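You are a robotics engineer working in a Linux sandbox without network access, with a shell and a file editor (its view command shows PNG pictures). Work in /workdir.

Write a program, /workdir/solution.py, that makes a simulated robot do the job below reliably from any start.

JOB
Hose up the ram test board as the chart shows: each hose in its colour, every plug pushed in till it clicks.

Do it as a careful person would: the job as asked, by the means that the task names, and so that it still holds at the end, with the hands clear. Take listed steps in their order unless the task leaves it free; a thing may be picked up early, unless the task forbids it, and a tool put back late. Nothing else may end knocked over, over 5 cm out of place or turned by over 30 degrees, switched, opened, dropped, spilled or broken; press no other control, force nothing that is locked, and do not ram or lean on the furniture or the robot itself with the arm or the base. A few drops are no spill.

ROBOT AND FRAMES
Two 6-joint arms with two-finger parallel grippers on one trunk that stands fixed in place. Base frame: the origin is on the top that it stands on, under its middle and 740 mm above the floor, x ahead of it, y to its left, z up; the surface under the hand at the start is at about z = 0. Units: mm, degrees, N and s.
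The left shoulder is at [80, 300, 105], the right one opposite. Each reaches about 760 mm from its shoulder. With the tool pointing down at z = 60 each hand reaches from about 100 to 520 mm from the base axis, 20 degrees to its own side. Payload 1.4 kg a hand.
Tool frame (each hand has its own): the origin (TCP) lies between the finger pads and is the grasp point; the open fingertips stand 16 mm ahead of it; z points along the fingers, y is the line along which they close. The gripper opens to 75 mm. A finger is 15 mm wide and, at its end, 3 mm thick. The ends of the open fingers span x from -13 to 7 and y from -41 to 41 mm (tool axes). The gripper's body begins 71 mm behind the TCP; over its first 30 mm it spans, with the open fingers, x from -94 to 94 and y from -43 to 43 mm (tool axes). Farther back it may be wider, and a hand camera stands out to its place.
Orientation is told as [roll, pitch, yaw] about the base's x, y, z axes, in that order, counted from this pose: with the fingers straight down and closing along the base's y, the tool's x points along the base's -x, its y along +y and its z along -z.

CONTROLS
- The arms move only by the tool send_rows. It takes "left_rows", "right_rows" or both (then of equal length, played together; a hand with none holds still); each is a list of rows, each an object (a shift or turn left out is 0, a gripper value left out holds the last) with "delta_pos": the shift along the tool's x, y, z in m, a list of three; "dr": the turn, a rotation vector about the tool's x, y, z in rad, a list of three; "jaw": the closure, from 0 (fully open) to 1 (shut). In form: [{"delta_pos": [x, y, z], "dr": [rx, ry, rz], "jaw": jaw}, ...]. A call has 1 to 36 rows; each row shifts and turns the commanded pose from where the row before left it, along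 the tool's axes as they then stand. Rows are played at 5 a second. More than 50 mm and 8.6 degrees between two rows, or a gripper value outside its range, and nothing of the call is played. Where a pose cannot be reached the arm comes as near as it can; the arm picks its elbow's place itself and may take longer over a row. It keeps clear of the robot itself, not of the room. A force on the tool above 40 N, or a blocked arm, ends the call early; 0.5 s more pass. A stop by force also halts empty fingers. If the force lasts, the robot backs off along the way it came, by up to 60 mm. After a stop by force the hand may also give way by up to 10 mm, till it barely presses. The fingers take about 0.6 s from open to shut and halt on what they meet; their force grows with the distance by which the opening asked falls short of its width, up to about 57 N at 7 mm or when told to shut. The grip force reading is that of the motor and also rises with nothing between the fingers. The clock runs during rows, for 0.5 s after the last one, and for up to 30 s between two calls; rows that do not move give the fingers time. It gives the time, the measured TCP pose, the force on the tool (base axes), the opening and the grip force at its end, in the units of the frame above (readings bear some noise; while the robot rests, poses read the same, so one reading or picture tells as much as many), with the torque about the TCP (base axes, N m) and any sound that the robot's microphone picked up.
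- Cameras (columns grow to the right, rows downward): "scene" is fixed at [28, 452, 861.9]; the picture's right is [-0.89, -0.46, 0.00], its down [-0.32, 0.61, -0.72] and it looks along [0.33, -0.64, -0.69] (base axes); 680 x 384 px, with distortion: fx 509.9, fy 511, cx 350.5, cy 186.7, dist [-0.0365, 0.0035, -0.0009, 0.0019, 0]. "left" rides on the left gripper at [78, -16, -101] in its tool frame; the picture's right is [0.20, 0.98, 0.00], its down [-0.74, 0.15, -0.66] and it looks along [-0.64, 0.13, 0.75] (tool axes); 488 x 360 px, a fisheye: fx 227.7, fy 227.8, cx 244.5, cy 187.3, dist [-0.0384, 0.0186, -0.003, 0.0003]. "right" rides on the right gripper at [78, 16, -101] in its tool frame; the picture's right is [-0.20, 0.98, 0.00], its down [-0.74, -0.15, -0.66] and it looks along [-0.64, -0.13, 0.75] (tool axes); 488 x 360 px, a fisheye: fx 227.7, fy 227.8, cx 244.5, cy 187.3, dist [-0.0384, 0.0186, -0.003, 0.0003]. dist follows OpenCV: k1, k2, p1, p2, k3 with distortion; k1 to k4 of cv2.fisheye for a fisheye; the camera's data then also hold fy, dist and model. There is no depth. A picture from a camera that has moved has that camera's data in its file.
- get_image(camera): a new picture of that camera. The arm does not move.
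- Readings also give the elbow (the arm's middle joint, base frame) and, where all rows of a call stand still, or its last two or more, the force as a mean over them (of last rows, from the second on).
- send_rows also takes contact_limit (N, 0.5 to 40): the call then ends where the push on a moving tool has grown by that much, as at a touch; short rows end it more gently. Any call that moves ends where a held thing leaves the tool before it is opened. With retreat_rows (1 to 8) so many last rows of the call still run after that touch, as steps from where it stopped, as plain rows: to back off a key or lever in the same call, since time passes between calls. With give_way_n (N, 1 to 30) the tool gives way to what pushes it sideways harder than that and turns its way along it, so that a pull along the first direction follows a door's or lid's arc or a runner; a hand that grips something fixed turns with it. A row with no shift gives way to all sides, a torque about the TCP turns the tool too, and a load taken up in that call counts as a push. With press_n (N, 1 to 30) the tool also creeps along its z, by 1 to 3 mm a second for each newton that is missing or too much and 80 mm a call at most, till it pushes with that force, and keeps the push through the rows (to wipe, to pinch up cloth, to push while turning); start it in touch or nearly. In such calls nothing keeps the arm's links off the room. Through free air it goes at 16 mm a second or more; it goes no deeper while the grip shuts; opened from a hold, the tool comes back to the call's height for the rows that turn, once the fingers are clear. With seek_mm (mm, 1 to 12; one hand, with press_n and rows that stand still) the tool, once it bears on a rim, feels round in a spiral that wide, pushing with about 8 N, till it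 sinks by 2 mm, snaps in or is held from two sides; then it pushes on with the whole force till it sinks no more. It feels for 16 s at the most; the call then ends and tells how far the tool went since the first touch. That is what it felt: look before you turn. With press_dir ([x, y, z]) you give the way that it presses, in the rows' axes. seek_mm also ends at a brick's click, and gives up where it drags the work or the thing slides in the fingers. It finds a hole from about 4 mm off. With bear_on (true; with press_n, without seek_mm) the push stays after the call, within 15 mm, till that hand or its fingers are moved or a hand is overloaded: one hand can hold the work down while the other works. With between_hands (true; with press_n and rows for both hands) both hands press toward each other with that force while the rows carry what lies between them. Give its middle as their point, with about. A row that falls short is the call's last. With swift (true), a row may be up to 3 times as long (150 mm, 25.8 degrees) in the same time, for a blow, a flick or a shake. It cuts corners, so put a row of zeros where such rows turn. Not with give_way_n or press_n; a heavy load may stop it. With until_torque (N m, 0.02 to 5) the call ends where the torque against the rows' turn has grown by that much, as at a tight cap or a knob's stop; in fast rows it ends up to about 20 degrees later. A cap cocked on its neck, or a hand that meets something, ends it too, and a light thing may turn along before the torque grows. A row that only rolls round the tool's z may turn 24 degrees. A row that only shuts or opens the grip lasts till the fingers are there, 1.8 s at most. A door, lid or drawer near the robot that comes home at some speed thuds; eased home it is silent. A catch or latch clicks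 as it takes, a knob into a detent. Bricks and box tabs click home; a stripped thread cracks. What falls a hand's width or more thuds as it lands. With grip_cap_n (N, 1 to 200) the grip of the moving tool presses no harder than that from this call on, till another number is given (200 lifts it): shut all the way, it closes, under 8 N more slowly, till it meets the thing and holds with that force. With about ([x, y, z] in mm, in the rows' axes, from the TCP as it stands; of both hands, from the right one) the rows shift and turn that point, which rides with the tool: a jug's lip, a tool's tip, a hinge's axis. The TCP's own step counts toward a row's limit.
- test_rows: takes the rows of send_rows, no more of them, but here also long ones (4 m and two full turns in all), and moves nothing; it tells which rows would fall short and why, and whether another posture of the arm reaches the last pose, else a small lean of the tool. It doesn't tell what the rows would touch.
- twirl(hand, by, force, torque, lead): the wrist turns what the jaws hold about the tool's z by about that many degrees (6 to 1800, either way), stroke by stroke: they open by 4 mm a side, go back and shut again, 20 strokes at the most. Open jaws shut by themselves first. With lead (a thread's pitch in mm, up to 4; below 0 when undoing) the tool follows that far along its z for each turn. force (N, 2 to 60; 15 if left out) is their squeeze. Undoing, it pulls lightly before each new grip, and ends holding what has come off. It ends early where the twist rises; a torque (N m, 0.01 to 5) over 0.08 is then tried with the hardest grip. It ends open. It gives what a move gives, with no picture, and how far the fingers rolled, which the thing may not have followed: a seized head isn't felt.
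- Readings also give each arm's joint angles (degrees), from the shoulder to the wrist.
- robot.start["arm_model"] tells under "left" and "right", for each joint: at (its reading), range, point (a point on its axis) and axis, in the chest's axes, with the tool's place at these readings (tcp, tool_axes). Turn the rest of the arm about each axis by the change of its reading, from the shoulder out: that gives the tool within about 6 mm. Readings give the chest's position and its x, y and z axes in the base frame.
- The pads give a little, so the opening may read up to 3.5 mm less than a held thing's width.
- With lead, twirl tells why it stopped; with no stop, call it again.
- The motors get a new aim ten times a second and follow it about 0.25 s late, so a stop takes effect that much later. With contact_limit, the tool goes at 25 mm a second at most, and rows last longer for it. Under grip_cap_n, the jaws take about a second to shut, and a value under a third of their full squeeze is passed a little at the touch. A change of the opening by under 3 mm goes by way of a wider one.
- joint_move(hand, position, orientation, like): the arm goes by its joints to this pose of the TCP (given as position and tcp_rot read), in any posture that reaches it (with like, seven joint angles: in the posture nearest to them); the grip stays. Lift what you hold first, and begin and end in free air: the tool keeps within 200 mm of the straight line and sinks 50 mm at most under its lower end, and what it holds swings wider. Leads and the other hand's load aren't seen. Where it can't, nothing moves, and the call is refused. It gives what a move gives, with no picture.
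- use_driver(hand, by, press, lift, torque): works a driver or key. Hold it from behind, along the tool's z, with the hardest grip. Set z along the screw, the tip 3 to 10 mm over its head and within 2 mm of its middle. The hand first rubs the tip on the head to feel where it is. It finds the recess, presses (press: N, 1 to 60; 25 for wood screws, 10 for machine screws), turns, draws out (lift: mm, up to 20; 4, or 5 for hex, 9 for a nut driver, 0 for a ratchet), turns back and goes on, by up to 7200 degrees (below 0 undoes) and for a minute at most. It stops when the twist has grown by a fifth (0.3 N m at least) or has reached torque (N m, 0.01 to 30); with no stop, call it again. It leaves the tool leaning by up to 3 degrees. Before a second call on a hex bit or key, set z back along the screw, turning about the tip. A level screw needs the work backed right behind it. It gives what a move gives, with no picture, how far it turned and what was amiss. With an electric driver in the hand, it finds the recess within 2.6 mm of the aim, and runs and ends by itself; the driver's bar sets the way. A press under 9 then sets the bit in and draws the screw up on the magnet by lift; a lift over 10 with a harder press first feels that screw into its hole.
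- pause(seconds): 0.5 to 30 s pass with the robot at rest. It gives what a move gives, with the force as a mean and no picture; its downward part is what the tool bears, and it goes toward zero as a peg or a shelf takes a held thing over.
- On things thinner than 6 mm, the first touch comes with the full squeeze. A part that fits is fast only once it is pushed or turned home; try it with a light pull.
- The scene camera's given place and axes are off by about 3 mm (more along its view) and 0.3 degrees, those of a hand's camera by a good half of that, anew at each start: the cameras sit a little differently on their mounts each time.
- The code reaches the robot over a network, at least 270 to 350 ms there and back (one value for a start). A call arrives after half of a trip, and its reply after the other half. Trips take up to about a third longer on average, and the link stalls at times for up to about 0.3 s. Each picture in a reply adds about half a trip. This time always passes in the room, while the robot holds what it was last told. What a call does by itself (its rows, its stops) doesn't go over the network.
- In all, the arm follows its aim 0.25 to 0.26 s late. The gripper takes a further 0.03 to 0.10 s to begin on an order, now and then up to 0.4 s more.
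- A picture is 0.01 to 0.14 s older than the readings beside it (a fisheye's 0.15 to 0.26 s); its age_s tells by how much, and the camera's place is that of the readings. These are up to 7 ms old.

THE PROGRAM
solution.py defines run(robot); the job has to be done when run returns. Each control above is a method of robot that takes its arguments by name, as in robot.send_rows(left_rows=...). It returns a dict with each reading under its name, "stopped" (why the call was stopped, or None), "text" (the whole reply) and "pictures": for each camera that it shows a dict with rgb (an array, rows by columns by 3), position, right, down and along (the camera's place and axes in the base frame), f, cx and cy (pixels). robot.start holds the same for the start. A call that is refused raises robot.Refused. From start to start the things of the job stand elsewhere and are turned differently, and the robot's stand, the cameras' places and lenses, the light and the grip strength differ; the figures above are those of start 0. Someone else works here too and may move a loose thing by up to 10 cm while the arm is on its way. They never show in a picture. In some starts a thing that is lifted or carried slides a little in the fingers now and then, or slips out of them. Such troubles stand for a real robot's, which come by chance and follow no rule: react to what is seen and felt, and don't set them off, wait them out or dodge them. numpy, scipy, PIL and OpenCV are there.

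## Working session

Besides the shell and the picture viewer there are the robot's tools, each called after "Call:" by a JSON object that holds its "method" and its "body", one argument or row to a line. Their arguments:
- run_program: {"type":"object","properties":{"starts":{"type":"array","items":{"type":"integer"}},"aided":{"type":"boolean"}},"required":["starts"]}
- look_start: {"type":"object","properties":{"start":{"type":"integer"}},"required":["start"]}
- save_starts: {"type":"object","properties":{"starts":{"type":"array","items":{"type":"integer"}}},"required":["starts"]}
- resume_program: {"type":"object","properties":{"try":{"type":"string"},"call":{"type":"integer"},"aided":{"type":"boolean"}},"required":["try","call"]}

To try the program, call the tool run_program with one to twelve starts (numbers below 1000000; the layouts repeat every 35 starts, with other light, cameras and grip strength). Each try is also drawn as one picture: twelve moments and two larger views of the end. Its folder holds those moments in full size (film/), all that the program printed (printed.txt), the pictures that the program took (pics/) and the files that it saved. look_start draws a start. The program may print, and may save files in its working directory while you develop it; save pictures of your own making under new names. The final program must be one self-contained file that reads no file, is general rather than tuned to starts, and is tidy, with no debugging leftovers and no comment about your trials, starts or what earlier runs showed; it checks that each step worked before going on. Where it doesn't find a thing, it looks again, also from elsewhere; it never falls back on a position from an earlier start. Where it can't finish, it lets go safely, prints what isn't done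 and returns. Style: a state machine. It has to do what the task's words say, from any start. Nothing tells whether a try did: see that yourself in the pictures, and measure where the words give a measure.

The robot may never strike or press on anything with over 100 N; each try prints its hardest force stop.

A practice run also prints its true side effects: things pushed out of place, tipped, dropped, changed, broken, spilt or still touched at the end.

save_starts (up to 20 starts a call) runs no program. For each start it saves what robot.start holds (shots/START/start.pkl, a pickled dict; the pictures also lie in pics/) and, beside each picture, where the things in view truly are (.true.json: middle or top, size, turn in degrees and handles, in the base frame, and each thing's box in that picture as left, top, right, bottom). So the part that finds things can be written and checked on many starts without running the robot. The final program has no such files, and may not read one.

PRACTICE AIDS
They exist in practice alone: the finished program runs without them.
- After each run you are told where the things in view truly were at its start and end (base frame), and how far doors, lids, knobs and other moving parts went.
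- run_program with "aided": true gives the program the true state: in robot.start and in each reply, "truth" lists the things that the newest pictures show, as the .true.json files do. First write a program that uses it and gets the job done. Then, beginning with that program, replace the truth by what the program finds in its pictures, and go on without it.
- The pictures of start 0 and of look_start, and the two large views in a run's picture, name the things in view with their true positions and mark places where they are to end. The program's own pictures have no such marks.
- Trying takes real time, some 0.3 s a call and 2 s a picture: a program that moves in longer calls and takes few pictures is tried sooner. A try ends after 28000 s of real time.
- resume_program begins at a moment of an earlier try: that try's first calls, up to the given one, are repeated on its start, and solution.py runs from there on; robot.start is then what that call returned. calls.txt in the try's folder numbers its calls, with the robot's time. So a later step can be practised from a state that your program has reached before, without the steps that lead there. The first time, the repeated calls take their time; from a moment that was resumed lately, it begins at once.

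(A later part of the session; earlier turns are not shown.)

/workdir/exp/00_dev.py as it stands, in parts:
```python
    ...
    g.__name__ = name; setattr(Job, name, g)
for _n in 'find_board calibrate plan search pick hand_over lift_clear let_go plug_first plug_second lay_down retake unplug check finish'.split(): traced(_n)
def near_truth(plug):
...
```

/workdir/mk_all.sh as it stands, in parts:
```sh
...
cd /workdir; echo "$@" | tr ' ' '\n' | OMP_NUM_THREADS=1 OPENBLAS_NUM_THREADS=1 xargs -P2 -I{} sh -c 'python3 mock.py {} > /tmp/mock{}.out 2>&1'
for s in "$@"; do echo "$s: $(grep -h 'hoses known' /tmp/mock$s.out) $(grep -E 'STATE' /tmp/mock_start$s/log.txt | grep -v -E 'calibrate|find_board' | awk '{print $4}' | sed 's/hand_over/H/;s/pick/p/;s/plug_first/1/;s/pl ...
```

Call:
{"method": "run_program", "body": {
  "starts": [16,39,98,48,62,67,112,69,61,134,53,65],
  "aided": true
}}

```text
start 16: the program ran to its end; ended at 1690 s after 420 calls; force stops 0; side effects: none; picture: runs/019_start16/film.png
truly, at the start (base frame, mm): black air hose middle [356.0, 187.0, 9.0]; black hose plug middle [202.0, 247.0, 7.0], turned -115.0 degrees; black hose plug middle [515.0, 139.0, 8.0], turned -104.0 degrees; blue air hose middle [294.0, 141.0, 4.0]; blue hose plug middle [136.0, 91.0, 8.0], turned -74.0 degrees; blue hose plug middle [451.0, 194.0, 8.0], turned -72.0 degrees; orange air hose middle [328.0, -344.0, 6.0]; orange hose plug middle [162.0, -341.0, 7.0], turned -91.0 degrees; orange hose plug middle [494.0, -352.0, 7.0], turned -92.0 degrees; blue air hose middle [433.0, -384.0, 4.0]; blue hose plug middle [269.0, -408.0, 8.0], turned -84.0 degrees; orange air hose middle [394.0, -407.0, 8.0]; orange hose plug middle [229.0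, -385.0, 8.0], turned 88.0 degrees; orange hose plug middle [555.0, -444.0, 8.0], turned 75.0 degrees; new gas diffuser middle [355.0, 505.0, 14.0], turned 90.0 degrees; new contact tip middle [265.0, 505.0, 26.0], turned 90.0 degrees
truly, at the end (base frame, mm): black air hose middle [276.0, -25.0, 140.0]; black hose plug middle [281.0, -65.0, 55.0], turned 101.0 degrees; black hose plug middle [280.0, 25.0, 56.0], turned 79.0 degrees; blue air hose middle [335.0, -178.0, 140.0]; blue hose plug middle [391.0, -147.0, 56.0], turned -161.0 degrees; blue hose plug middle [279.0, -191.0, 56.0], turned -8.0 degrees; orange air hose middle [335.0, -80.0, 136.0]; orange hose plug middle [280.0, -148.0, 56.0], turned -156.0 degrees; orange hose plug middle [390.0, -13.0, 56.0], turned -1.0 degrees; blue air hose middle [347.0, -101.0, 141.0]; blue hose plug middle [280.0, -107.0, 55.0], turned -64.0 degrees; blue hose plug middle [391.0, -93.0, 56.0], turned -161.0 degrees; orange air hose middle [342.0, -224.0, 140.0]; orange hose plug middle [390.0, -228.0, 55.0], turned 104.0 degrees; orange hose plug middle [280.0, -233.0, 55.0], turned -14.0 degrees; new contact tip middle [265.0, 505.0, 26.0], turned 90.0 degrees
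pick: the black plug is not where it was expected
pick: the black plug is not where it was expected
hand_over: the black plug has moved
hand_over: the orange plug is not where it was expected

start 39: the program ran to its end; ended at 1256 s after 325 calls; force stops 0; side effects: none; picture: runs/019_start39/film.png
truly, at the start (base frame, mm): black air hose middle [449.0, 209.0, 5.0]; black hose plug middle [288.0, 168.0, 7.0], turned -77.0 degrees; black hose plug middle [611.0, 245.0, 7.0], turned -77.0 degrees; blue air hose middle [343.0, 202.0, 5.0]; blue hose plug middle [182.0, 162.0, 8.0], turned -76.0 degrees; blue hose plug middle [503.0, 243.0, 8.0], turned -76.0 degrees; orange air hose middle [505.0, -310.0, 5.0]; orange hose plug middle [342.0, -281.0, 8.0], turned -100.0 degrees; orange hose plug middle [668.0, -340.0, 8.0], turned -100.0 degrees; blue air hose middle [502.0, -390.0, 5.0]; blue hose plug middle [338.0, -363.0, 8.0], turned -99.0 degrees; blue hose plug middle [665.0, -416.0, 8.0], turned -99.0 degrees; orange air hose middle [337.0, -449.0, 5.0]; orange hose plug middle [180.0, -396.0, 8.0], turned -109.0 degrees; orange hose plug middle [494.0, -502.0, 8.0], turned -109.0 degrees; new gas diffuser middle [405.0, 555.0, 14.0], turned 90.0 degrees
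truly, at the end (base frame, mm): black air hose middle [333.0, 28.0, 144.0]; black hose plug middle [330.0, 76.0, 56.0], turned -139.0 degrees; black hose plug middle [330.0, -16.0, 56.0], turned 86.0 degrees; blue air hose middle [385.0, -129.0, 141.0]; blue hose plug middle [440.0, -97.0, 56.0], turned -166.0 degrees; blue hose plug middle [330.0, -141.0, 55.0], turned 22.0 degrees; orange air hose middle [386.0, -163.0, 139.0]; orange hose plug middle [440.0, -178.0, 56.0], turned -9.0 degrees; orange hose plug middle [329.0, -182.0, 56.0], turned 86.0 degrees; blue air hose middle [381.0, -44.0, 142.0]; blue hose plug middle [330.0, -57.0, 55.0], turned -86.0 degrees; blue hose plug middle [440.0, -42.0, 56.0], turned 15.0 degrees; orange air hose middle [392.0, -34.0, 135.0]; orange hose plug middle [330.0, -99.0, 55.0], turned -96.0 degrees; orange hose plug middle [439.0, 36.0, 56.0], turned 67.0 degrees; new contact tip middle [315.0, 555.0, 26.0], turned 90.0 degrees
hand_over: the black plug has moved

start 98: the program ran to its end; ended at 2187 s after 576 calls; force stops 0; side effects: none; picture: runs/019_start98/film.png
truly, at the start (base frame, mm): black air hose middle [175.0, 81.0, 5.0]; black hose plug middle [10.0, 96.0, 7.0], turned -96.0 degrees; black hose plug middle [339.0, 61.0, 7.0], turned -97.0 degrees; blue air hose middle [355.0, 106.0, 5.0]; blue hose plug middle [190.0, 110.0, 8.0], turned -91.0 degrees; blue hose plug middle [521.0, 101.0, 8.0], turned -92.0 degrees; orange air hose middle [157.0, -430.0, 5.0]; orange hose plug middle [-4.0, -469.0, 8.0], turned -77.0 degrees; orange hose plug middle [318.0, -392.0, 8.0], turned -77.0 degrees; blue air hose middle [119.0, -408.0, 8.0]; blue hose plug middle [-38.0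, -354.0, 7.0], turned -110.0 degrees; blue hose plug middle [274.0, -466.0, 8.0], turned -112.0 degrees; orange air hose middle [245.0, -514.0, 5.0]; orange hose plug middle [83.0, -549.0, 8.0], turned -78.0 degrees; orange hose plug middle [407.0, -481.0, 8.0], turned -78.0 degrees; hose chart middle [473.0, -176.0, 133.0], turned -90.0 degrees
truly, at the end (base frame, mm): black air hose middle [175.0, 81.0, 5.0]; black hose plug middle [10.0, 96.0, 7.0], turned -96.0 degrees; black hose plug middle [339.0, 61.0, 7.0], turned -97.0 degrees; blue air hose middle [205.0, -259.0, 102.0]; blue hose plug middle [290.0, -197.0, 55.0], turned -29.0 degrees; blue hose plug middle [130.0, -317.0, 20.0], turned -112.0 degrees; orange air hose middle [157.0, -430.0, 5.0]; orange hose plug middle [-4.0, -469.0, 8.0], turned -77.0 degrees; orange hose plug middle [318.0, -392.0, 8.0], turned -77.0 degrees; blue air hose middle [119.0, -408.0, 8.0]; blue hose plug middle [-38.0, -354.0, 7.0], turned -110.0 degrees; blue hose plug middle [274.0, -466.0, 8.0], turned -112.0 degrees; orange air hose middle [231.0, -278.0, 143.0]; orange hose plug middle [291.0, -278.0, 56.0], turned -40.0 degrees; orange hose plug middle [180.0, -283.0, 55.0], turned 161.0 degrees; new gas diffuser middle [255.0, 455.0, 14.0], turned 90.0 degrees
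retake: the blue plug is not where it was expected
retake: the blue plug is not where it was expected
retake: the blue plug is not where it was expected
retake: the blue plug is not where it was expected
retake: the blue plug is not where it was expected
retake: the blue plug is not where it was expected
retake: the blue plug is not where it was expected
retake: the blue plug is not where it was expected
retake: the blue plug is not where it was expected
hand_over: the blue plug has moved
retake: the blue plug is not where it was expected
retake: the blue plug is not where it was expected
retake: the blue plug is not where it was expected
retake: the blue plug is not where it was expected
retake: the blue plug is not where it was expected
retake: the blue plug is not where it was expected
retake: the blue plug is not where it was expected
retake: the blue plug is not where it was expected
retake: the blue plug is not where it was expected
retake: the blue plug is not where it was expected
Not done: the blue hose from TAIL2 to A2
Not done: the blue hose from TAIL1 to A1
Not done: the orange hose from NOSE1 to B1
Not done: the black hose from OUT to P

start 48: the program ran to its end; ended at 1487 s after 376 calls; force stops 0; side effects: none; picture: runs/019_start48/film.png
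truly, at the start (base frame, mm): black air hose middle [436.0, 289.0, 5.0]; black hose plug middle [270.0, 282.0, 7.0], turned -89.0 degrees; black hose plug middle [601.0, 291.0, 7.0], turned -89.0 degrees; blue air hose middle [306.0, 342.0, 5.0]; blue hose plug middle [142.0, 325.0, 8.0], turned -84.0 degrees; blue hose plug middle [471.0, 360.0, 8.0], turned -84.0 degrees; orange air hose middle [315.0, -237.0, 6.0]; orange hose plug middle [467.0, -172.0, 7.0], turned -64.0 degrees; blue air hose middle [295.0, -223.0, 4.0]; blue hose plug middle [138.0, -170.0, 8.0], turned -106.0 degrees; blue hose plug middle [447.0, -288.0, 8.0], turned -115.0 degrees; orange air hose middle [351.0, -368.0, 5.0]; orange hose plug middle [188.0, -397.0, 8.0], turned -80.0 degrees; orange hose plug middle [514.0, -339.0, 8.0], turned -80.0 degrees; hose chart middle [629.0, 35.0, 133.0], turned -90.0 degrees; new gas diffuser middle [405.0, 655.0, 14.0], turned 90.0 degrees
truly, at the end (base frame, mm): black air hose middle [331.0, 133.0, 143.0]; black hose plug middle [330.0, 175.0, 55.0], turned -133.0 degrees; black hose plug middle [330.0, 85.0, 55.0], turned -39.0 degrees; blue air hose middle [389.0, 59.0, 138.0]; blue hose plug middle [329.0, 43.0, 56.0], turned 106.0 degrees; blue hose plug middle [441.0, 57.0, 56.0], turned 78.0 degrees; orange air hose middle [383.0, 72.0, 136.0]; orange hose plug middle [330.0, 1.0, 55.0], turned -151.0 degrees; orange hose plug middle [440.0, 136.0, 56.0], turned 10.0 degrees; blue air hose middle [387.0, -22.0, 142.0]; blue hose plug middle [330.0, -41.0, 55.0], turned -71.0 degrees; blue hose plug middle [440.0, 3.0, 55.0], turned -32.0 degrees; orange air hose middle [380.0, -77.0, 141.0]; orange hose plug middle [441.0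, -77.0, 55.0], turned -18.0 degrees; orange hose plug middle [330.0, -83.0, 55.0], turned -108.0 degrees; wooden tip block middle [315.0, 655.0, 7.0], turned -90.0 degrees
hand_over: the blue plug has moved
pick: the plug cannot be reached

start 62: the program ran to its end; ended at 1547 s after 376 calls; force stops 0; side effects: none; picture: runs/019_start62/film.png
truly, at the start (base frame, mm): black air hose middle [333.0, 265.0, 6.0]; black hose plug middle [170.0, 294.0, 7.0], turned 82.0 degrees; black hose plug middle [495.0, 231.0, 7.0], turned 77.0 degrees; blue air hose middle [284.0, 315.0, 4.0]; blue hose plug middle [119.0, 302.0, 8.0], turned -83.0 degrees; blue hose plug middle [450.0, 321.0, 8.0], turned -88.0 degrees; orange air hose middle [356.0, -191.0, 5.0]; orange hose plug middle [193.0, -165.0, 8.0], turned -99.0 degrees; orange hose plug middle [520.0, -217.0, 8.0], turned -99.0 degrees; blue air hose middle [464.0, -244.0, 5.0]; blue hose plug middle [298.0, -245.0, 8.0], turned -89.0 degrees; blue hose plug middle [629.0, -243.0, 8.0], turned -90.0 degrees; orange air hose middle [367.0, -363.0, 5.0]; orange hose plug middle [205.0, -330.0, 8.0], turned -102.0 degrees; orange hose plug middle [530.0, -396.0, 8.0], turned -102.0 degrees; hose chart middle [627.0, 28.0, 133.0], turned -89.0 degrees
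truly, at the end (base frame, mm): black air hose middle [334.0, 127.0, 142.0]; black hose plug middle [330.0, 84.0, 55.0], turned 93.0 degrees; black hose plug middle [330.0, 175.0, 55.0], turned -110.0 degrees; blue air hose middle [379.0, 58.0, 141.0]; blue hose plug middle [329.0, 43.0, 56.0], turned 104.0 degrees; blue hose plug middle [440.0, 57.0, 55.0], turned -13.0 degrees; orange air hose middle [383.0, -72.0, 142.0]; orange hose plug middle [440.0, -78.0, 56.0], turned -8.0 degrees; orange hose plug middle [329.0, -83.0, 55.0], turned -173.0 degrees; blue air hose middle [384.0, -16.0, 142.0]; blue hose plug middle [329.0, -42.0, 56.0], turned -72.0 degrees; blue hose plug middle [440.0, 3.0, 55.0], turned -45.0 degrees; orange air hose middle [391.0, 65.0, 136.0]; orange hose plug middle [331.0, 1.0, 56.0], turned -96.0 degrees; orange hose plug middle [440.0, 136.0, 55.0], turned 125.0 degrees; new contact tip middle [315.0, 655.0, 26.0], turned 90.0 degrees

start 67: the program ran to its end; ended at 1277 s after 329 calls; force stops 0; side effects: none; picture: runs/019_start67/film.png
truly, at the start (base frame, mm): black air hose middle [473.0, 180.0, 5.0]; black hose plug middle [307.0, 180.0, 7.0], turned -91.0 degrees; black hose plug middle [639.0, 174.0, 7.0], turned -92.0 degrees; blue air hose middle [408.0, 234.0, 5.0]; blue hose plug middle [246.0, 200.0, 8.0], turned -78.0 degrees; blue hose plug middle [570.0, 267.0, 8.0], turned -78.0 degrees; orange air hose middle [302.0, -275.0, 4.0]; orange hose plug middle [141.0, -234.0, 8.0], turned -104.0 degrees; orange hose plug middle [462.0, -317.0, 8.0], turned -105.0 degrees; blue air hose middle [480.0, -399.0, 5.0]; blue hose plug middle [320.0, -443.0, 8.0], turned -75.0 degrees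; blue hose plug middle [640.0, -355.0, 8.0], turned -75.0 degrees; orange air hose middle [324.0, -303.0, 9.0]; orange hose plug middle [166.0, -354.0, 7.0], turned -70.0 degrees; orange hose plug middle [485.0, -266.0, 8.0], turned -81.0 degrees; new gas diffuser middle [405.0, 555.0, 14.0], turned 90.0 degrees
truly, at the end (base frame, mm): black air hose middle [342.0, 28.0, 142.0]; black hose plug middle [330.0, 76.0, 56.0], turned -144.0 degrees; black hose plug middle [330.0, -16.0, 56.0], turned 130.0 degrees; blue air hose middle [392.0, -135.0, 138.0]; blue hose plug middle [440.0, -96.0, 56.0], turned -164.0 degrees; blue hose plug middle [330.0, -141.0, 55.0], turned 65.0 degrees; orange air hose middle [386.0, -170.0, 142.0]; orange hose plug middle [440.0, -178.0, 56.0], turned -21.0 degrees; orange hose plug middle [330.0, -183.0, 55.0], turned 146.0 degrees; blue air hose middle [379.0, -37.0, 140.0]; blue hose plug middle [329.0, -57.0, 56.0], turned -92.0 degrees; blue hose plug middle [440.0, -42.0, 55.0], turned 19.0 degrees; orange air hose middle [395.0, -37.0, 133.0]; orange hose plug middle [440.0, 37.0, 55.0], turned 59.0 degrees; orange hose plug middle [331.0, -99.0, 56.0], turned -9.0 degrees; new gas diffuser middle [405.0, 555.0, 14.0], turned 90.0 degrees

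start 112: the program ran to its end; ended at 2504 s after 617 calls; force stops 1, the hardest at 43 N; side effects: none; picture: runs/019_start112/film.png
truly, at the start (base frame, mm): black air hose middle [304.0, 123.0, 6.0]; black hose plug middle [138.0, 114.0, 7.0], turned -90.0 degrees; black hose plug middle [469.0, 136.0, 7.0], turned -83.0 degrees; blue air hose middle [240.0, 112.0, 4.0]; blue hose plug middle [84.0, 58.0, 8.0], turned -71.0 degrees; blue hose plug middle [397.0, 167.0, 8.0], turned -71.0 degrees; orange air hose middle [113.0, -298.0, 5.0]; orange hose plug middle [-48.0, -262.0, 8.0], turned -103.0 degrees; orange hose plug middle [275.0, -335.0, 8.0], turned -103.0 degrees; blue air hose middle [268.0, -391.0, 4.0]; blue hose plug middle [105.0, -420.0, 8.0], turned -80.0 degrees; blue hose plug middle [431.0, -361.0, 8.0], turned -80.0 degrees; orange air hose middle [141.0, -398.0, 5.0]; orange hose plug middle [-24.0, -410.0, 8.0], turned -86.0 degrees; orange hose plug middle [307.0, -395.0, 9.0], turned -92.0 degrees; hose chart middle [481.0, -115.0, 133.0], turned -90.0 degrees
truly, at the end (base frame, mm): black air hose middle [371.0, 114.0, 7.0]; blue air hose middle [198.0, -158.0, 90.0]; blue hose plug middle [129.0, -143.0, 13.0], turned -102.0 degrees; blue hose plug middle [289.0, -147.0, 56.0], turned 157.0 degrees; orange air hose middle [113.0, -298.0, 5.0]; orange hose plug middle [-48.0, -262.0, 8.0], turned -103.0 degrees; orange hose plug middle [275.0, -335.0, 8.0], turned -103.0 degrees; blue air hose middle [268.0, -391.0, 4.0]; blue hose plug middle [105.0, -421.0, 8.0], turned -80.0 degrees; blue hose plug middle [431.0, -361.0, 8.0], turned -80.0 degrees; orange air hose middle [231.0, -242.0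, 141.0]; orange hose plug middle [290.0, -227.0, 55.0], turned 28.0 degrees; orange hose plug middle [180.0, -233.0, 55.0], turned 139.0 degrees; hose chart middle [481.0, -115.0, 133.0], turned -90.0 degrees
retake: the plug cannot be reached
retake: the plug cannot be reached
retake: the plug cannot be reached
hand_over: the blue plug has moved
retake: the plug cannot be reached
retake: the plug cannot be reached
retake: the plug cannot be reached
plug_first: the plug does not go into TAIL2
retake: the blue plug has moved
retake: the blue plug is not where it was expected
retake: the blue plug is not where it was expected
hand_over: the fingers did not shut on the plug alone
hand_over: the fingers did not shut on the plug alone
retake: the plug cannot be reached
retake: the plug cannot be reached
retake: the plug cannot be reached
hand_over: the fingers did not shut on the plug alone
hand_over: the fingers did not shut on the plug alone

start 69: the program ran to its end; ended at 2011 s after 489 calls; force stops 0; side effects: none; picture: runs/019_start69/film.png
truly, at the start (base frame, mm): black air hose middle [197.0, 128.0, 5.0]; black hose plug middle [32.0, 123.0, 7.0], turned -89.0 degrees; black hose plug middle [363.0, 128.0, 7.0], turned -90.0 degrees; blue air hose middle [285.0, 210.0, 5.0]; blue hose plug middle [120.0, 200.0, 8.0], turned -86.0 degrees; blue hose plug middle [451.0, 221.0, 8.0], turned -86.0 degrees; orange air hose middle [140.0, -320.0, 5.0]; orange hose plug middle [-24.0, -301.0, 8.0], turned -97.0 degrees; orange hose plug middle [305.0, -339.0, 8.0], turned -97.0 degrees; blue air hose middle [181.0, -425.0, 5.0]; blue hose plug middle [16.0, -418.0, 8.0], turned -93.0 degrees; blue hose plug middle [347.0, -433.0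, 8.0], turned -93.0 degrees; orange air hose middle [183.0, -501.0, 5.0]; orange hose plug middle [19.0, -481.0, 8.0], turned -97.0 degrees; orange hose plug middle [348.0, -522.0, 8.0], turned -97.0 degrees; hose chart middle [452.0, -121.0, 133.0], turned -88.0 degrees
truly, at the end (base frame, mm): black air hose middle [207.0, 4.0, 117.0]; black hose plug middle [180.0, -65.0, 55.0], turned -113.0 degrees; black hose plug middle [180.0, 25.0, 56.0], turned 12.0 degrees; blue air hose middle [229.0, -189.0, 137.0]; blue hose plug middle [290.0, -147.0, 55.0], turned -171.0 degrees; blue hose plug middle [180.0, -191.0, 55.0], turned -44.0 degrees; orange air hose middle [245.0, -100.0, 124.0]; orange hose plug middle [180.0, -149.0, 55.0], turned -44.0 degrees; orange hose plug middle [290.0, -14.0, 56.0], turned 119.0 degrees; blue air hose middle [224.0, -67.0, 105.0]; blue hose plug middle [290.0, -92.0, 56.0], turned -102.0 degrees; blue hose plug middle [180.0, -107.0, 55.0], turned -137.0 degrees; orange air hose middle [229.0, -226.0, 142.0]; orange hose plug middle [291.0, -227.0, 56.0], turned -26.0 degrees; orange hose plug middle [180.0, -233.0, 55.0], turned 150.0 degrees; torch leaflet middle [479.0, 645.0, 133.0], turned -90.0 degrees
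retake: the plug cannot be reached
retake: the plug cannot be reached
retake: the plug cannot be reached
let_go: there is no free way for the arm
let_go: there is no free way for the arm
let_go: there is no free way for the arm
plug_second: a move was cut short
hand_over: the black plug is not where it was expected
hand_over: the black plug has moved
plug_second: a move was cut short

start 61: the program ran to its end; ended at 1333 s after 322 calls; force stops 0; side effects: none; picture: runs/019_start61/film.png
truly, at the start (base frame, mm): black air hose middle [354.0, 102.0, 5.0]; black hose plug middle [189.0, 81.0, 7.0], turned -84.0 degrees; black hose plug middle [519.0, 117.0, 7.0], turned -84.0 degrees; blue air hose middle [338.0, 168.0, 5.0]; blue hose plug middle [178.0, 124.0, 8.0], turned -74.0 degrees; orange air hose middle [321.0, -418.0, 5.0]; orange hose plug middle [156.0, -424.0, 8.0], turned -88.0 degrees; orange hose plug middle [487.0, -413.0, 8.0], turned -88.0 degrees; blue air hose middle [357.0, -484.0, 5.0]; blue hose plug middle [192.0, -464.0, 8.0], turned -97.0 degrees; blue hose plug middle [521.0, -505.0, 8.0], turned -97.0 degrees; orange air hose middle [171.0, -545.0, 5.0]; orange hose plug middle [5.0, -536.0, 8.0], turned -93.0 degrees; orange hose plug middle [336.0, -554.0, 8.0], turned -93.0 degrees; new gas diffuser middle [305.0, 455.0, 14.0], turned 90.0 degrees; new contact tip middle [215.0, 455.0, 26.0], turned 90.0 degrees
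truly, at the end (base frame, mm): black air hose middle [233.0, -71.0, 143.0]; black hose plug middle [231.0, -25.0, 56.0], turned -163.0 degrees; black hose plug middle [230.0, -115.0, 55.0], turned 26.0 degrees; blue air hose middle [260.0, -234.0, 88.0]; blue hose plug middle [230.0, -242.0, 56.0], turned -160.0 degrees; blue hose plug middle [339.0, -197.0, 55.0], turned -77.0 degrees; orange air hose middle [284.0, -271.0, 142.0]; orange hose plug middle [340.0, -277.0, 56.0], turned -36.0 degrees; orange hose plug middle [230.0, -283.0, 55.0], turned 156.0 degrees; blue air hose middle [296.0, -165.0, 137.0]; blue hose plug middle [230.0, -157.0, 55.0], turned -99.0 degrees; blue hose plug middle [341.0, -143.0, 55.0], turned -103.0 degrees; orange air hose middle [292.0, -145.0, 131.0]; orange hose plug middle [340.0, -63.0, 55.0], turned -119.0 degrees; orange hose plug middle [230.0, -199.0, 55.0], turned -145.0 degrees; torch leaflet middle [529.0, 595.0, 133.0], turned -90.0 degrees
plug_second: a move was cut short

start 134: the program ran to its end; ended at 2014 s after 501 calls; force stops 0; side effects: none; picture: runs/019_start134/film.png
truly, at the start (base frame, mm): black air hose middle [135.0, 249.0, 5.0]; black hose plug middle [-26.0, 288.0, 7.0], turned -105.0 degrees; black hose plug middle [295.0, 204.0, 8.0], turned -108.0 degrees; blue air hose middle [282.0, 221.0, 5.0]; blue hose plug middle [119.0, 190.0, 8.0], turned -79.0 degrees; blue hose plug middle [445.0, 252.0, 8.0], turned -79.0 degrees; orange air hose middle [149.0, -211.0, 5.0]; orange hose plug middle [309.0, -256.0, 8.0], turned -106.0 degrees; blue air hose middle [308.0, -346.0, 5.0]; blue hose plug middle [153.0, -288.0, 8.0], turned -110.0 degrees; blue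 hose plug middle [463.0, -404.0, 8.0], turned -111.0 degrees; orange air hose middle [170.0, -369.0, 5.0]; orange hose plug middle [4.0, -378.0, 8.0], turned -87.0 degrees; orange hose plug middle [335.0, -362.0, 8.0], turned -88.0 degrees; hose chart middle [479.0, -15.0, 133.0], turned -90.0 degrees; new gas diffuser middle [255.0, 605.0, 14.0], turned 90.0 degrees
truly, at the end (base frame, mm): black air hose middle [181.0, 84.0, 143.0]; black hose plug middle [180.0, 35.0, 56.0], turned 136.0 degrees; black hose plug middle [180.0, 125.0, 56.0], turned 169.0 degrees; blue air hose middle [235.0, -70.0, 141.0]; blue hose plug middle [290.0, -47.0, 55.0], turned -160.0 degrees; blue hose plug middle [180.0, -91.0, 55.0], turned 16.0 degrees; orange air hose middle [246.0, -141.0, 140.0]; orange hose plug middle [180.0, -133.0, 56.0], turned -35.0 degrees; orange hose plug middle [291.0, -128.0, 56.0], turned 176.0 degrees; blue air hose middle [225.0, 9.0, 135.0]; blue hose plug middle [290.0, 8.0, 56.0], turned -105.0 degrees; blue hose plug middle [179.0, -8.0, 56.0], turned 4.0 degrees; orange air hose middle [229.0, 22.0, 135.0]; orange hose plug middle [290.0, 87.0, 55.0], turned -119.0 degrees; orange hose plug middle [180.0, -49.0, 55.0], turned -5.0 degrees; new gas diffuser middle [255.0, 605.0, 14.0], turned 90.0 degrees
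pick: the black plug has moved
search: no black plug is to be seen within reach
pick: a move was cut short
pick: a move was cut short
pick: the black plug is not where it was expected
pick: the plug cannot be reached
pick: the plug cannot be reached
hand_over: the orange plug has moved

start 53: the program ran to its end; ended at 2154 s after 552 calls; force stops 0; side effects: none; picture: runs/019_start53/film.png
truly, at the start (base frame, mm): black air hose middle [332.0, 11.0, 5.0]; black hose plug middle [169.0, -17.0, 7.0], turned -81.0 degrees; black hose plug middle [497.0, 33.0, 7.0], turned -82.0 degrees; blue air hose middle [323.0, 94.0, 5.0]; blue hose plug middle [160.0, 66.0, 8.0], turned -80.0 degrees; blue hose plug middle [487.0, 121.0, 8.0], turned -80.0 degrees; orange air hose middle [215.0, -439.0, 5.0]; orange hose plug middle [49.0, -442.0, 8.0], turned -87.0 degrees; orange hose plug middle [380.0, -439.0, 8.0], turned -90.0 degrees; blue air hose middle [317.0, -536.0, 6.0]; blue hose plug middle [175.0, -620.0, 7.0], turned -52.0 degrees; blue hose plug middle [473.0, -487.0, 7.0], turned -77.0 degrees; orange air hose middle [402.0, -535.0, 6.0]; orange hose plug middle [244.0, -586.0, 7.0], turned -73.0 degrees; new gas diffuser middle [355.0, 405.0, 14.0], turned 90.0 degrees; new contact tip middle [265.0, 405.0, 26.0], turned 90.0 degrees
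truly, at the end (base frame, mm): black air hose middle [292.0, -117.0, 142.0]; black hose plug middle [280.0, -165.0, 55.0], turned -63.0 degrees; black hose plug middle [280.0, -74.0, 56.0], turned 31.0 degrees; blue air hose middle [328.0, 233.0, 7.0]; blue hose plug middle [368.0, 106.0, 13.0], turned 25.0 degrees; orange air hose middle [352.0, -191.0, 126.0]; orange hose plug middle [278.0, -249.0, 57.0], turned -84.0 degrees; orange hose plug middle [390.0, -114.0, 55.0], turned -171.0 degrees; blue air hose middle [330.0, -198.0, 141.0]; blue hose plug middle [280.0, -207.0, 55.0], turned -85.0 degrees; blue hose plug middle [390.0, -193.0, 55.0], turned 33.0 degrees; orange air hose middle [421.0, -243.0, 103.0]; orange hose plug middle [390.0, -327.0, 55.0], turned -95.0 degrees; orange hose plug middle [450.0, -218.0, 12.0], turned 75.0 degrees; new gas diffuser middle [355.0, 405.0, 14.0], turned 90.0 degrees; torch leaflet middle [579.0, 545.0, 133.0], turned -90.0 degrees
hand_over: the orange plug is not where it was expected
let_go: there is no free way for the arm
check: the orange hose has come out
unplug: there is no place to look from
unplug: the orange plug is not where it was expected
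unplug: there is no place to look from
lay_down: there is no place to put the plug down
lay_down: there is no place to put the plug down
hand_over: the orange plug has moved
lay_down: there is no place to put the plug down
lay_down: there is no place to put the plug down
lay_down: there is no place to put the plug down
lay_down: there is no place to put the plug down
lay_down: there is no place to put the plug down
lay_down: there is no place to put the plug down
lay_down: there is no place to put the plug down
lay_down: there is no place to put the plug down
lay_down: there is no place to put the plug down
lay_down: there is no place to put the plug down
lay_down: there is no place to put the plug down
Not done: the orange hose from NOSE2 to B2

start 65: the program ran to its end; ended at 1406 s after 374 calls; force stops 0; side effects: none; picture: runs/019_start65/film.png
truly, at the start (base frame, mm): black air hose middle [443.0, -26.0, 5.0]; black hose plug middle [278.0, -31.0, 7.0], turned -89.0 degrees; black hose plug middle [609.0, -26.0, 7.0], turned -90.0 degrees; blue air hose middle [372.0, 22.0, 5.0]; blue hose plug middle [207.0, 38.0, 8.0], turned -95.0 degrees; blue hose plug middle [537.0, 7.0, 8.0], turned -95.0 degrees; orange air hose middle [265.0, -483.0, 5.0]; orange hose plug middle [102.0, -452.0, 8.0], turned -101.0 degrees; orange hose plug middle [427.0, -515.0, 8.0], turned -101.0 degrees; blue air hose middle [276.0, -547.0, 5.0]; blue hose plug middle [110.0, -544.0, 8.0], turned -91.0 degrees; blue hose plug middle [442.0, -549.0, 8.0], turned -91.0 degrees; orange air hose middle [485.0, -501.0, 5.0]; orange hose plug middle [321.0, -481.0, 8.0], turned -97.0 degrees; orange hose plug middle [650.0, -522.0, 8.0], turned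 -97.0 degrees; new gas diffuser middle [405.0, 355.0, 14.0], turned 90.0 degrees
truly, at the end (base frame, mm): black air hose middle [342.0, -172.0, 143.0]; black hose plug middle [330.0, -216.0, 56.0], turned -92.0 degrees; black hose plug middle [330.0, -125.0, 55.0], turned 38.0 degrees; blue air hose middle [355.0, -340.0, 94.0]; blue hose plug middle [330.0, -342.0, 56.0], turned -155.0 degrees; blue hose plug middle [439.0, -297.0, 56.0], turned -43.0 degrees; orange air hose middle [378.0, -375.0, 142.0]; orange hose plug middle [440.0, -377.0, 56.0], turned -39.0 degrees; orange hose plug middle [329.0, -383.0, 56.0], turned -161.0 degrees; blue air hose middle [387.0, -254.0, 142.0]; blue hose plug middle [330.0, -258.0, 56.0], turned -126.0 degrees; blue hose plug middle [440.0, -243.0, 55.0], turned 75.0 degrees; orange air hose middle [379.0, -229.0, 135.0]; orange hose plug middle [331.0, -299.0, 56.0], turned 64.0 degrees; orange hose plug middle [440.0, -164.0, 56.0], turned 70.0 degrees; new contact tip middle [315.0, 355.0, 26.0], turned 90.0 degrees
hand_over: the fingers did not shut on the plug alone
```

```bash
cd /workdir; for s in 98 112 69 53; do echo "== $s"; grep -E "STATE" runs/019_start$s/log.txt | grep -v -E 'calibrate|find_board' | awk '{print $4}' | sed 's/hand_over/H/;s/pick/p/;s/plug_first/1/;s/plug_second/2/;s/let_go/LG/;s/lift_clear/LC/;s/lay_down/LD/;s/finish/F/;s/unplug/UP/;s/retake/RT/;s/check/C/' | tr '\n' ' '; echo; done; grep -A14 -m1 "STATE lay_down" runs/019_start98/log.txt | cut -c1-250;  grep -A16 -m1 "STATE lay_down" runs/019_start112/log.txt | cut -c1-330; grep -A8 -m1 "STATE lay_down" runs/019_start69/log.txt | cut -c1-330; grep -A8 -m1 "STATE lay_down" runs/019_start65/log.txt | cut -c1-330
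```

```text
== 98
p H 1 2 p H 1 LD RT RT RT UP H 1 LD RT RT RT UP H 1 LD RT RT RT UP H H 1 LD RT RT RT UP H 1 LD RT RT RT UP H 1 LD RT RT RT UP H 1 LD RT F 
== 112
p H LG H 1 2 p H LG H 1 LD RT RT RT UP H H H H 1 LD RT RT RT UP H H 1 LG H 1 LD RT RT RT UP H H H H 1 LD RT RT RT UP H H H 1 LD RT 
== 69
p H 1 2 p H 1 LD RT RT RT UP H H 1 LD RT 2 p H LG LG H 1 2 p H LG LG LG H H 1 2 2 p H LC H H 1 2 2 C F 
== 53
p H 1 2 p H 1 2 p H 1 2 p H LC H LG LG H 1 2 p H 1 2 C UP UP UP UP H 1 LD LD UP LG H H 1 LD LD LD LD UP LG H 1 LD LD LD LD LD UP LG H 1 LD LD F 
[125 454] STATE lay_down ('blue', 'TAIL2', 'A2') ['right'] TAIL2
[131 488] STATE retake ('blue', 'TAIL2', 'A2') [] TAIL2
[132 495]   inspect left [ 105.3 -114.8   20.2] hd -24
[140 524]   lost; truth [([-38, -354, 7], -110, 90), ([106, -230, 66], 33, 70), ([274, -466, 8], -112, 88), ([289, -197, 56], -165, 3)]
[140 524]   SETBACK retake the blue plug is not where it was expected line [1755, 1744, 1926, 1466] ['take_standing', 'inspect', 'inspect']
[140 524] STATE retake ('blue', 'TAIL2', 'A2') [] TAIL2
[140 524]   inspect left [ 105.3 -114.8   20.2] hd -24
[148 550]   lost; truth [([-38, -354, 7], -110, 90), ([106, -230, 66], 33, 70), ([274, -466, 8], -112, 88), ([289, -197, 56], -165, 3)]
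[148 550]   SETBACK retake the blue plug is not where it was expected line [1755, 1744, 1926, 1466] ['take_standing', 'inspect', 'inspect']
[148 550] STATE retake ('blue', 'TAIL2', 'A2') [] TAIL2
[148 550]   inspect left [ 105.3 -114.8   20.2] hd -24
[156 575]   lost; truth [([-38, -354, 7], -110, 90), ([106, -230, 66], 33, 70), ([274, -466, 8], -112, 88), ([289, -197, 56], -165, 3)]
[156 575]   SETBACK retake the blue plug is not where it was expected line [1755, 1744, 1926, 1466] ['take_standing', 'inspect', 'inspect']
[156 575] STATE unplug ('blue', 'TAIL2', 'A2') [] TAIL2
[156 575] PLAN ['TAIL2', 'TAIL1', 'NOSE1', 'OUT'] ['left TAIL2 hd -75 c 0.5', 'left A2 hd -65 c 1.4']
[179 705] STATE lay_down ('blue', 'TAIL2', 'A2') ['right'] TAIL2
[185 732] STATE retake ('blue', 'TAIL2', 'A2') [] TAIL2
[186 741]   inspect left [  90.  -104.3   20.2] hd -12
[190 756]   found [ 72.3 -85.4  11.2] off [-17.6  18.9  -9. ] hd 10 tilt 80 scores [1.0, 0.99] truth blue  [ 1.7 -1.6 -1.2] tilt 79 yaw 70.0
[190 756]   NO CHOICE approach 77 [0.0, 0.7, 1.82] hard -10@14 left [ 74.  20. 111.  37.  73.  81.] tcp [ 77. -82.  20.] slack 37; crowd 2.16 hose 0.00 cramp -2.98
[190 756]   SETBACK retake the plug cannot be reached line [1755, 1747] ['take_standing']
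[190 756] STATE retake ('blue', 'TAIL2', 'A2') [] TAIL2
[190 756]   inspect left [  90.  -104.3   20.2] hd -12
[194 771]   found [ 72.4 -85.2  11.1] off [-17.5  19.1  -9.1] hd 11 tilt 79 scores [0.99, 0.99] truth blue  [ 1.6 -1.8 -1.1] tilt 79 yaw 70.0
[194 771]   NO CHOICE approach 77 [0.0, 0.53, 1.73] hard -10@14 left [ 74.  20. 111.  36.  74.  82.] tcp [ 77. -82.  20.] slack 36; crowd 2.07 hose 0.00 cramp -2.98
[194 771]   SETBACK retake the plug cannot be reached line [1755, 1747] ['take_standing']
[194 771] STATE retake ('blue', 'TAIL2', 'A2') [] TAIL2
[194 771]   inspect left [  90.  -104.3   20.2] hd -12
[198 788]   found [ 72.  -85.3  11.5] off [-17.9  19.   -8.7] hd 10 tilt 80 scores [1.01, 1.0] truth blue  [ 2.  -1.7 -1.5] tilt 79 yaw 70.0
[198 788]   NO CHOICE approach 75 [0.0, 0.8, 1.82] hard -10@14 left [ 73.  21. 111.  37.  72.  81.] tcp [ 77. -82.  21.] slack 37; crowd 2.16 hose 0.00 cramp -2.97
[198 788]   SETBACK retake the plug cannot be reached line [1755, 1747] ['take_standing']
[198 788] STATE unplug ('blue', 'TAIL2', 'A2') [] TAIL2
[126 463] STATE lay_down ('blue', 'TAIL2', 'A2') ['right'] TAIL2
[133 498] STATE retake ('blue', 'TAIL2', 'A2') [] TAIL2
[134 506]   inspect left [  90.3 -104.6   20.2] hd -12
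[138 521]   found [  59.2 -177.8   10.6] off [-31.1 -73.1  -9.6] hd 46 tilt 82 scores [0.89, 0.98] truth blue  [ 0.8 -1.2 -1.6] tilt 81 yaw 129.0
[138 521]   NO CHOICE approach 24 [2.16, 2.33, 5.27] hard -11@44 left [ 90.  20. 135. -27.  99. 113.] tcp [  59. -168.   17.] slack 5; crowd 4.13 hose 0.00 cramp 1.23
[138 521]   SETBACK retake the plug cannot be reached line [1755, 1747] ['take_standing']
[138 521] STATE retake ('blue', 'TAIL2', 'A2') [] TAIL2
[138 521]   inspect left [  90.3 -104.6   20.2] hd -12
[144 546]   found [  58.9 -178.2   10.1] off [-31.4 -73.6 -10.1] hd 45 tilt 83 scores [0.99, 0.98] truth blue  [ 1.1 -0.8 -1.1] tilt 81 yaw 129.0
[84 296] STATE lay_down ('orange', 'NOSE2', 'B2') ['left'] NOSE2
[89 312] STATE retake ('orange', 'NOSE2', 'B2') [] NOSE2
[90 318]   inspect right [ 255.  -295.5   20.2] hd -24
[94 331]   found [ 251.4 -264.2   18.4] off [-3.7 31.3 -1.8] hd -14 tilt 40 scores [0.93, 0.93] truth orang [ 0.6  1.2 -1.4] tilt 37 yaw 145.0
[94 331]   approach cost 0.2 clear 11 bulge 5 slant 61 tight 0.00
[96 338]   exact [-0.2  0.1 -0.2] 0.0 [0.92, 0.93, 0.92, 0.92]
[101 354]   take right op 14.9 hd -21 slant 61 at [-3.6  0.   8.2] tipz 13.1 crowd 0.20
[102 356] STATE plug_second ('orange', 'NOSE2', 'B2') ['right'] NOSE2
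[108 373]   PORT B2 right hd 30 slant 61 hover [0.7 0.8 7.2] lean [ 0.1 -0.2] op 14.9  truth [-0.4  0.4  1.8] z 73.0 tilt 2 | right [-43. -17. 143.  26.  33. -58.] tcp [ 325. -389.   80.] slack 31; crowd 0.00 hose 0.00 cramp -2.60
```

View /workdir/runs/019_start112/film.png

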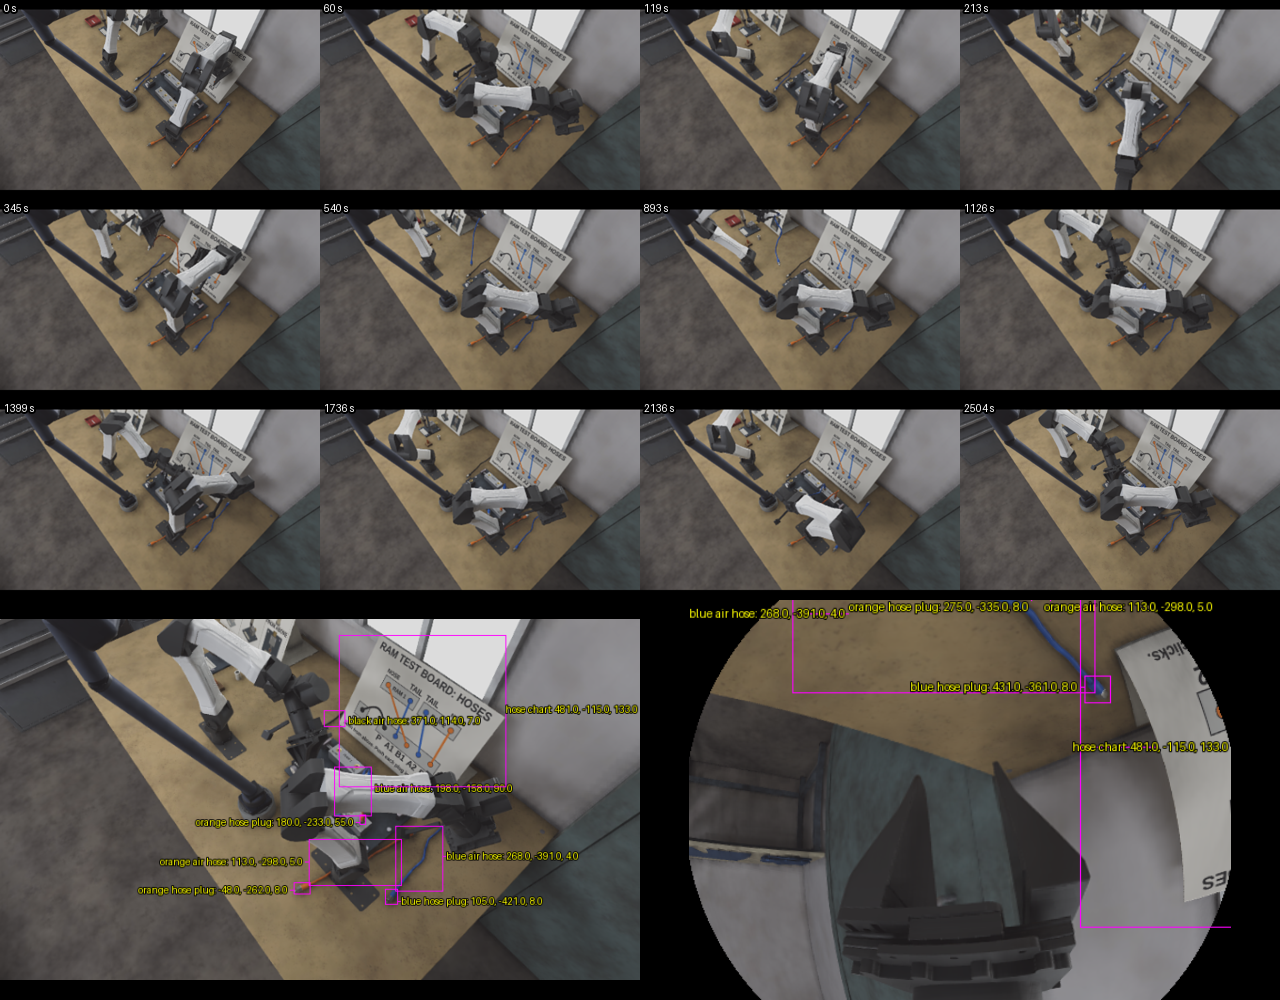

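```bash
cd /workdir; grep -E "PLAN|pop|thud|STATE (check|unplug|lay|plug)|SETBACK|PORT|BARE|tight way" runs/019_start53/log.txt | cut -c1-290 | head -70
```

```text
[41 129] PLAN ['NOSE2', 'TAIL2', 'TAIL1', 'NOSE1', 'OUT'] ['right NOSE2 hd 50 c 1.0', 'left B2 hd -65 c 0.3']
[72 246] STATE plug_first ('orange', 'NOSE2', 'B2') ['left', 'right'] 
[78 263]   PORT NOSE2 right hd 55 slant 61 hover [ 1.3 -0.1  6.8] lean [ 0.2 -0. ] op 11.9  truth [-0.4 -0.6  3.2] z 72.0 tilt 3 | right [-31.   5. 122.  47.  29. -83.] tcp [ 381. -339.   78.] slack 27; crowd 0.00 hose 0.00 cramp -2.18
[82 280] STATE plug_second ('orange', 'NOSE2', 'B2') ['left'] NOSE2
[88 296]   PORT B2 left hd -75 slant 61 hover [0.9 0.9 7.5] lean [ 0.1 -0.1] op 15.0  truth [1.5 0.6 0.5] z 72.0 tilt 1 | hard 13@43 left [71. 50. 63.  6. 87. -2.] tcp [ 277. -324.   79.] slack 43; crowd 0.00 hose 0.00 cramp -3.52
[92 313] PLAN ['TAIL2', 'TAIL1', 'NOSE1', 'OUT'] ['right TAIL2 hd -55 c 1.6', 'left A2 hd -65 c 1.4']
[116 404] STATE plug_first ('blue', 'TAIL2', 'A2') ['left', 'right'] 
[124 435]   PORT TAIL2 right hd -55 slant 58 hover [0.8 1.  7.6] lean [ 0.1 -0.2] op 13.2  truth [-2.3 -0.   4.4] z 74.0 tilt 1 | right [ 31.   6. 119.  49. 148.  82.] tcp [ 386. -241.   79.] slack 30; crowd 0.36 hose 0.14 cramp -2.24
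[128 452] STATE plug_second ('blue', 'TAIL2', 'A2') ['left'] TAIL2
[136 483]   PORT A2 left hd -69 slant 61 hover [0.6 0.9 6.6] lean [ 0.3 -0.4] op 13.2  truth [-3.7  0.5  0.4] z 71.0 tilt 3 | left [71. 39. 82. -2. 91.  1.] tcp [ 271. -280.   84.] slack 62; crowd 0.12 hose 0.03 cramp -3.56
[140 500] PLAN ['TAIL1', 'NOSE1', 'OUT'] ['left TAIL1 hd -75 c 0.6', 'right A1 hd -25 c 0.6']
[167 614] STATE plug_first ('blue', 'TAIL1', 'A1') ['left', 'right'] 
[174 635]   PORT TAIL1 left hd -75 slant 61 hover [ 0.1 -0.9  6.7] lean [0.8 0.3] op 14.7  truth [-0.6 -0.6  1.3] z 70.0 tilt 1 | left [ 52.  34.  90.  -3.  70. -11.] tcp [ 388. -187.   82.] slack 68; crowd 0.03 hose 0.00 cramp -3.50
[178 652] STATE plug_second ('blue', 'TAIL1', 'A1') ['right'] TAIL1
[186 687]   PORT A1 right hd -25 slant 61 hover [0.2 0.1 6. ] lean [0.2 0.5] op 14.9  truth [-0.8 -2.4  1. ] z 71.0 tilt 2 | right [ 58. -23. 144.  47. 150.  76.] tcp [ 272. -200.   81.] slack 28; crowd 0.00 hose 0.00 cramp -1.88
[190 704] PLAN ['NOSE1', 'OUT'] ['right NOSE1 hd -30 c 0.6', 'left B1 hd -30 c 6.1']
[226 846]   SETBACK hand_over the orange plug is not where it was expected line [1610, 1926, 1466] ['inspect', 'inspect']
[241 908]   SETBACK let_go there is no free way for the arm line [1635, 1095, 1871, 1090] ['travel', 'route', 'route']
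[246 956] PLAN ['NOSE1', 'OUT'] ['right NOSE1 hd -30 c 0.6', 'left B1 hd -30 c 6.1']
[261 1021] STATE plug_first ('orange', 'NOSE1', 'B1') ['left', 'right'] 
[269 1048]   PORT NOSE1 right hd -30 slant 61 hover [1.3 1.  7.5] lean [0.3 0.3] op 14.1  truth [-0.  -0.6  1.5] z 71.0 tilt 1 | right [ 50.  11. 115.  37. 149.  70.] tcp [ 384. -106.   79.] slack 29; crowd 0.00 hose 0.00 cramp -2.34
[273 1065] STATE plug_second ('orange', 'NOSE1', 'B1') ['left'] NOSE1
[274 1071]    tight way plug_second 29/45 ends 0.01 0.46 left [ 85.  30.  68.  36. 136.  35.] tcp [ 218. -213.  190.] slack 42; crowd 0.84 hose 0.84 cramp -2.75
[282 1102]   PORT B1 left hd -30 slant 61 hover [0.5 0.3 2.9] lean [ 0.2 -0.3] op 14.8  truth [-0.9 -1.3  1.1] z 68.0 tilt 1 | hard 12@5 soft -10@10 left [ 79.  40.  77.  13. 131.  29.] tcp [ 272. -243.   81.] slack 47; crowd 0.57 hose 0.00 cramp -0.91
[286 1119] PLAN ['OUT'] ['right P hd -15 c 2.7', 'left OUT hd -90 c 0.0']
[314 1236] STATE plug_first ('black', 'OUT', 'P') ['left', 'right'] 
[321 1259]   PORT P right hd -10 slant 64 hover [0.3 0.1 6.4] lean [0.3 0.2] op 15.0  truth [-1.6 -1.2  1.6] z 72.0 tilt 4 | soft 9@25 right [ 65. -28. 150.  30. 150.  58.] tcp [ 270. -162.   81.] slack 25; crowd 0.38 hose 0.00 cramp -1.87
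[325 1277] STATE plug_second ('black', 'OUT', 'P') ['left'] P
[333 1306]   PORT OUT left hd -90 slant 61 hover [1.9 1.5 6.9] lean [0.2 0.1] op 14.8  truth [-0.1 -0.3  1.1] z 72.0 tilt 5 | left [ 49.   5. 128.  -7.  55. -22.] tcp [281. -68.  85.] slack 47; crowd 0.00 hose 0.00 cramp -3.37
[337 1323] STATE check  [] 
[346 1346]    port NOSE2 BARE
[346 1346]   SETBACK check the orange hose has come out line [1799] []
[346 1346] STATE unplug ('orange', 'NOSE2', 'B2') [] B2
[346 1346] PLAN ['NOSE2'] ['right NOSE2 hd 55 c 1.6', 'right B2 hd 45 c 7.1']
[354 1380]   SETBACK unplug there is no place to look from line [1768, 1744, 1926, 1456, 1141] ['take_standing', 'inspect', 'inspect', 'view']
[354 1380] STATE unplug ('orange', 'NOSE2', 'B2') [] B2
[354 1380] PLAN ['NOSE2'] ['right NOSE2 hd 55 c 1.6', 'right B2 hd 45 c 7.1']
[362 1404]   SETBACK unplug the orange plug is not where it was expected line [1768, 1744, 1926, 1466] ['take_standing', 'inspect', 'inspect']
[362 1404] STATE unplug ('orange', 'NOSE2', 'B2') [] B2
[362 1404] PLAN ['NOSE2'] ['right NOSE2 hd 55 c 1.6', 'right B2 hd 45 c 7.1']
[368 1421]   SETBACK unplug there is no place to look from line [1768, 1744, 1926, 1456, 1141] ['take_standing', 'inspect', 'inspect', 'view']
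[368 1421] STATE unplug ('orange', 'NOSE2', 'B2') [] B2
[368 1421] PLAN ['NOSE2'] ['right NOSE2 hd 55 c 1.6', 'right B2 hd 45 c 7.1']
[376 1450]    call send_rows  {'heard': 'pop'}
[380 1464]    call send_rows  {'heard': 'pop'}
[381 1469]    call send_rows  {'heard': 'pop, pop'}
[394 1520] STATE plug_first ('orange', 'NOSE2', 'B2') ['left', 'right'] 
[404 1563]   PORT NOSE2 right hd 55 slant 64 hover [0.7 1.3 7.5] lean [ 0.2 -0.7] op 15.1  truth [-0.4 -0.2  2.5] z 72.0 tilt 2 | right [-31.   5. 123.  44.  27. -81.] tcp [ 386. -334.   78.] slack 25; crowd 0.11 hose 0.00 cramp -1.83
[408 1580] STATE lay_down ('orange', 'NOSE2', 'B2') ['left'] NOSE2
[409 1584]   SETBACK lay_down there is no place to put the plug down line [1734] []
[409 1584] STATE lay_down ('orange', 'NOSE2', 'B2') ['left'] NOSE2
[409 1584]   SETBACK lay_down there is no place to put the plug down line [1734] []
[409 1584] STATE unplug ('orange', 'NOSE2', 'B2') ['left'] NOSE2
[409 1584] PLAN ['NOSE2'] ['right NOSE2 hd 55 c 1.6', 'right B2 hd 45 c 7.1']
[421 1634]    call send_rows  {'heard': 'pop'}
[425 1651] PLAN ['NOSE2'] ['right NOSE2 hd 55 c 1.6', 'right B2 hd 45 c 7.1']
[434 1690]   SETBACK hand_over the orange plug has moved line [1621, 1940, 1488] ['take', 'take']
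[448 1744] STATE plug_first ('orange', 'NOSE2', 'B2') ['left', 'right'] 
[456 1770]   PORT NOSE2 right hd 55 slant 55 hover [ 0.5 -0.1  7.5] lean [ 0.1 -0. ] op 15.1  truth [ 1.8 -0.2  2.5] z 72.0 tilt 1 | right [-28.   3. 121.  46.  36. -77.] tcp [ 385. -334.   77.] slack 34; crowd 0.27 hose 0.03 cramp -2.38
[460 1787] STATE lay_down ('orange', 'NOSE2', 'B2') ['left'] NOSE2
[461 1791]   SETBACK lay_down there is no place to put the plug down line [1734] []
[461 1791] STATE lay_down ('orange', 'NOSE2', 'B2') ['left'] NOSE2
[461 1791]   SETBACK lay_down there is no place to put the plug down line [1734] []
[461 1791] STATE lay_down ('orange', 'NOSE2', 'B2') ['left'] NOSE2
[461 1791]   SETBACK lay_down there is no place to put the plug down line [1734] []
[461 1791] STATE lay_down ('orange', 'NOSE2', 'B2') ['left'] NOSE2
[461 1791]   SETBACK lay_down there is no place to put the plug down line [1734] []
[461 1791] STATE unplug ('orange', 'NOSE2', 'B2') ['left'] NOSE2
[461 1791] PLAN ['NOSE2'] ['right NOSE2 hd 55 c 1.6', 'right B2 hd 45 c 7.1']
[474 1843]    call send_rows  {'heard': 'pop'}
```

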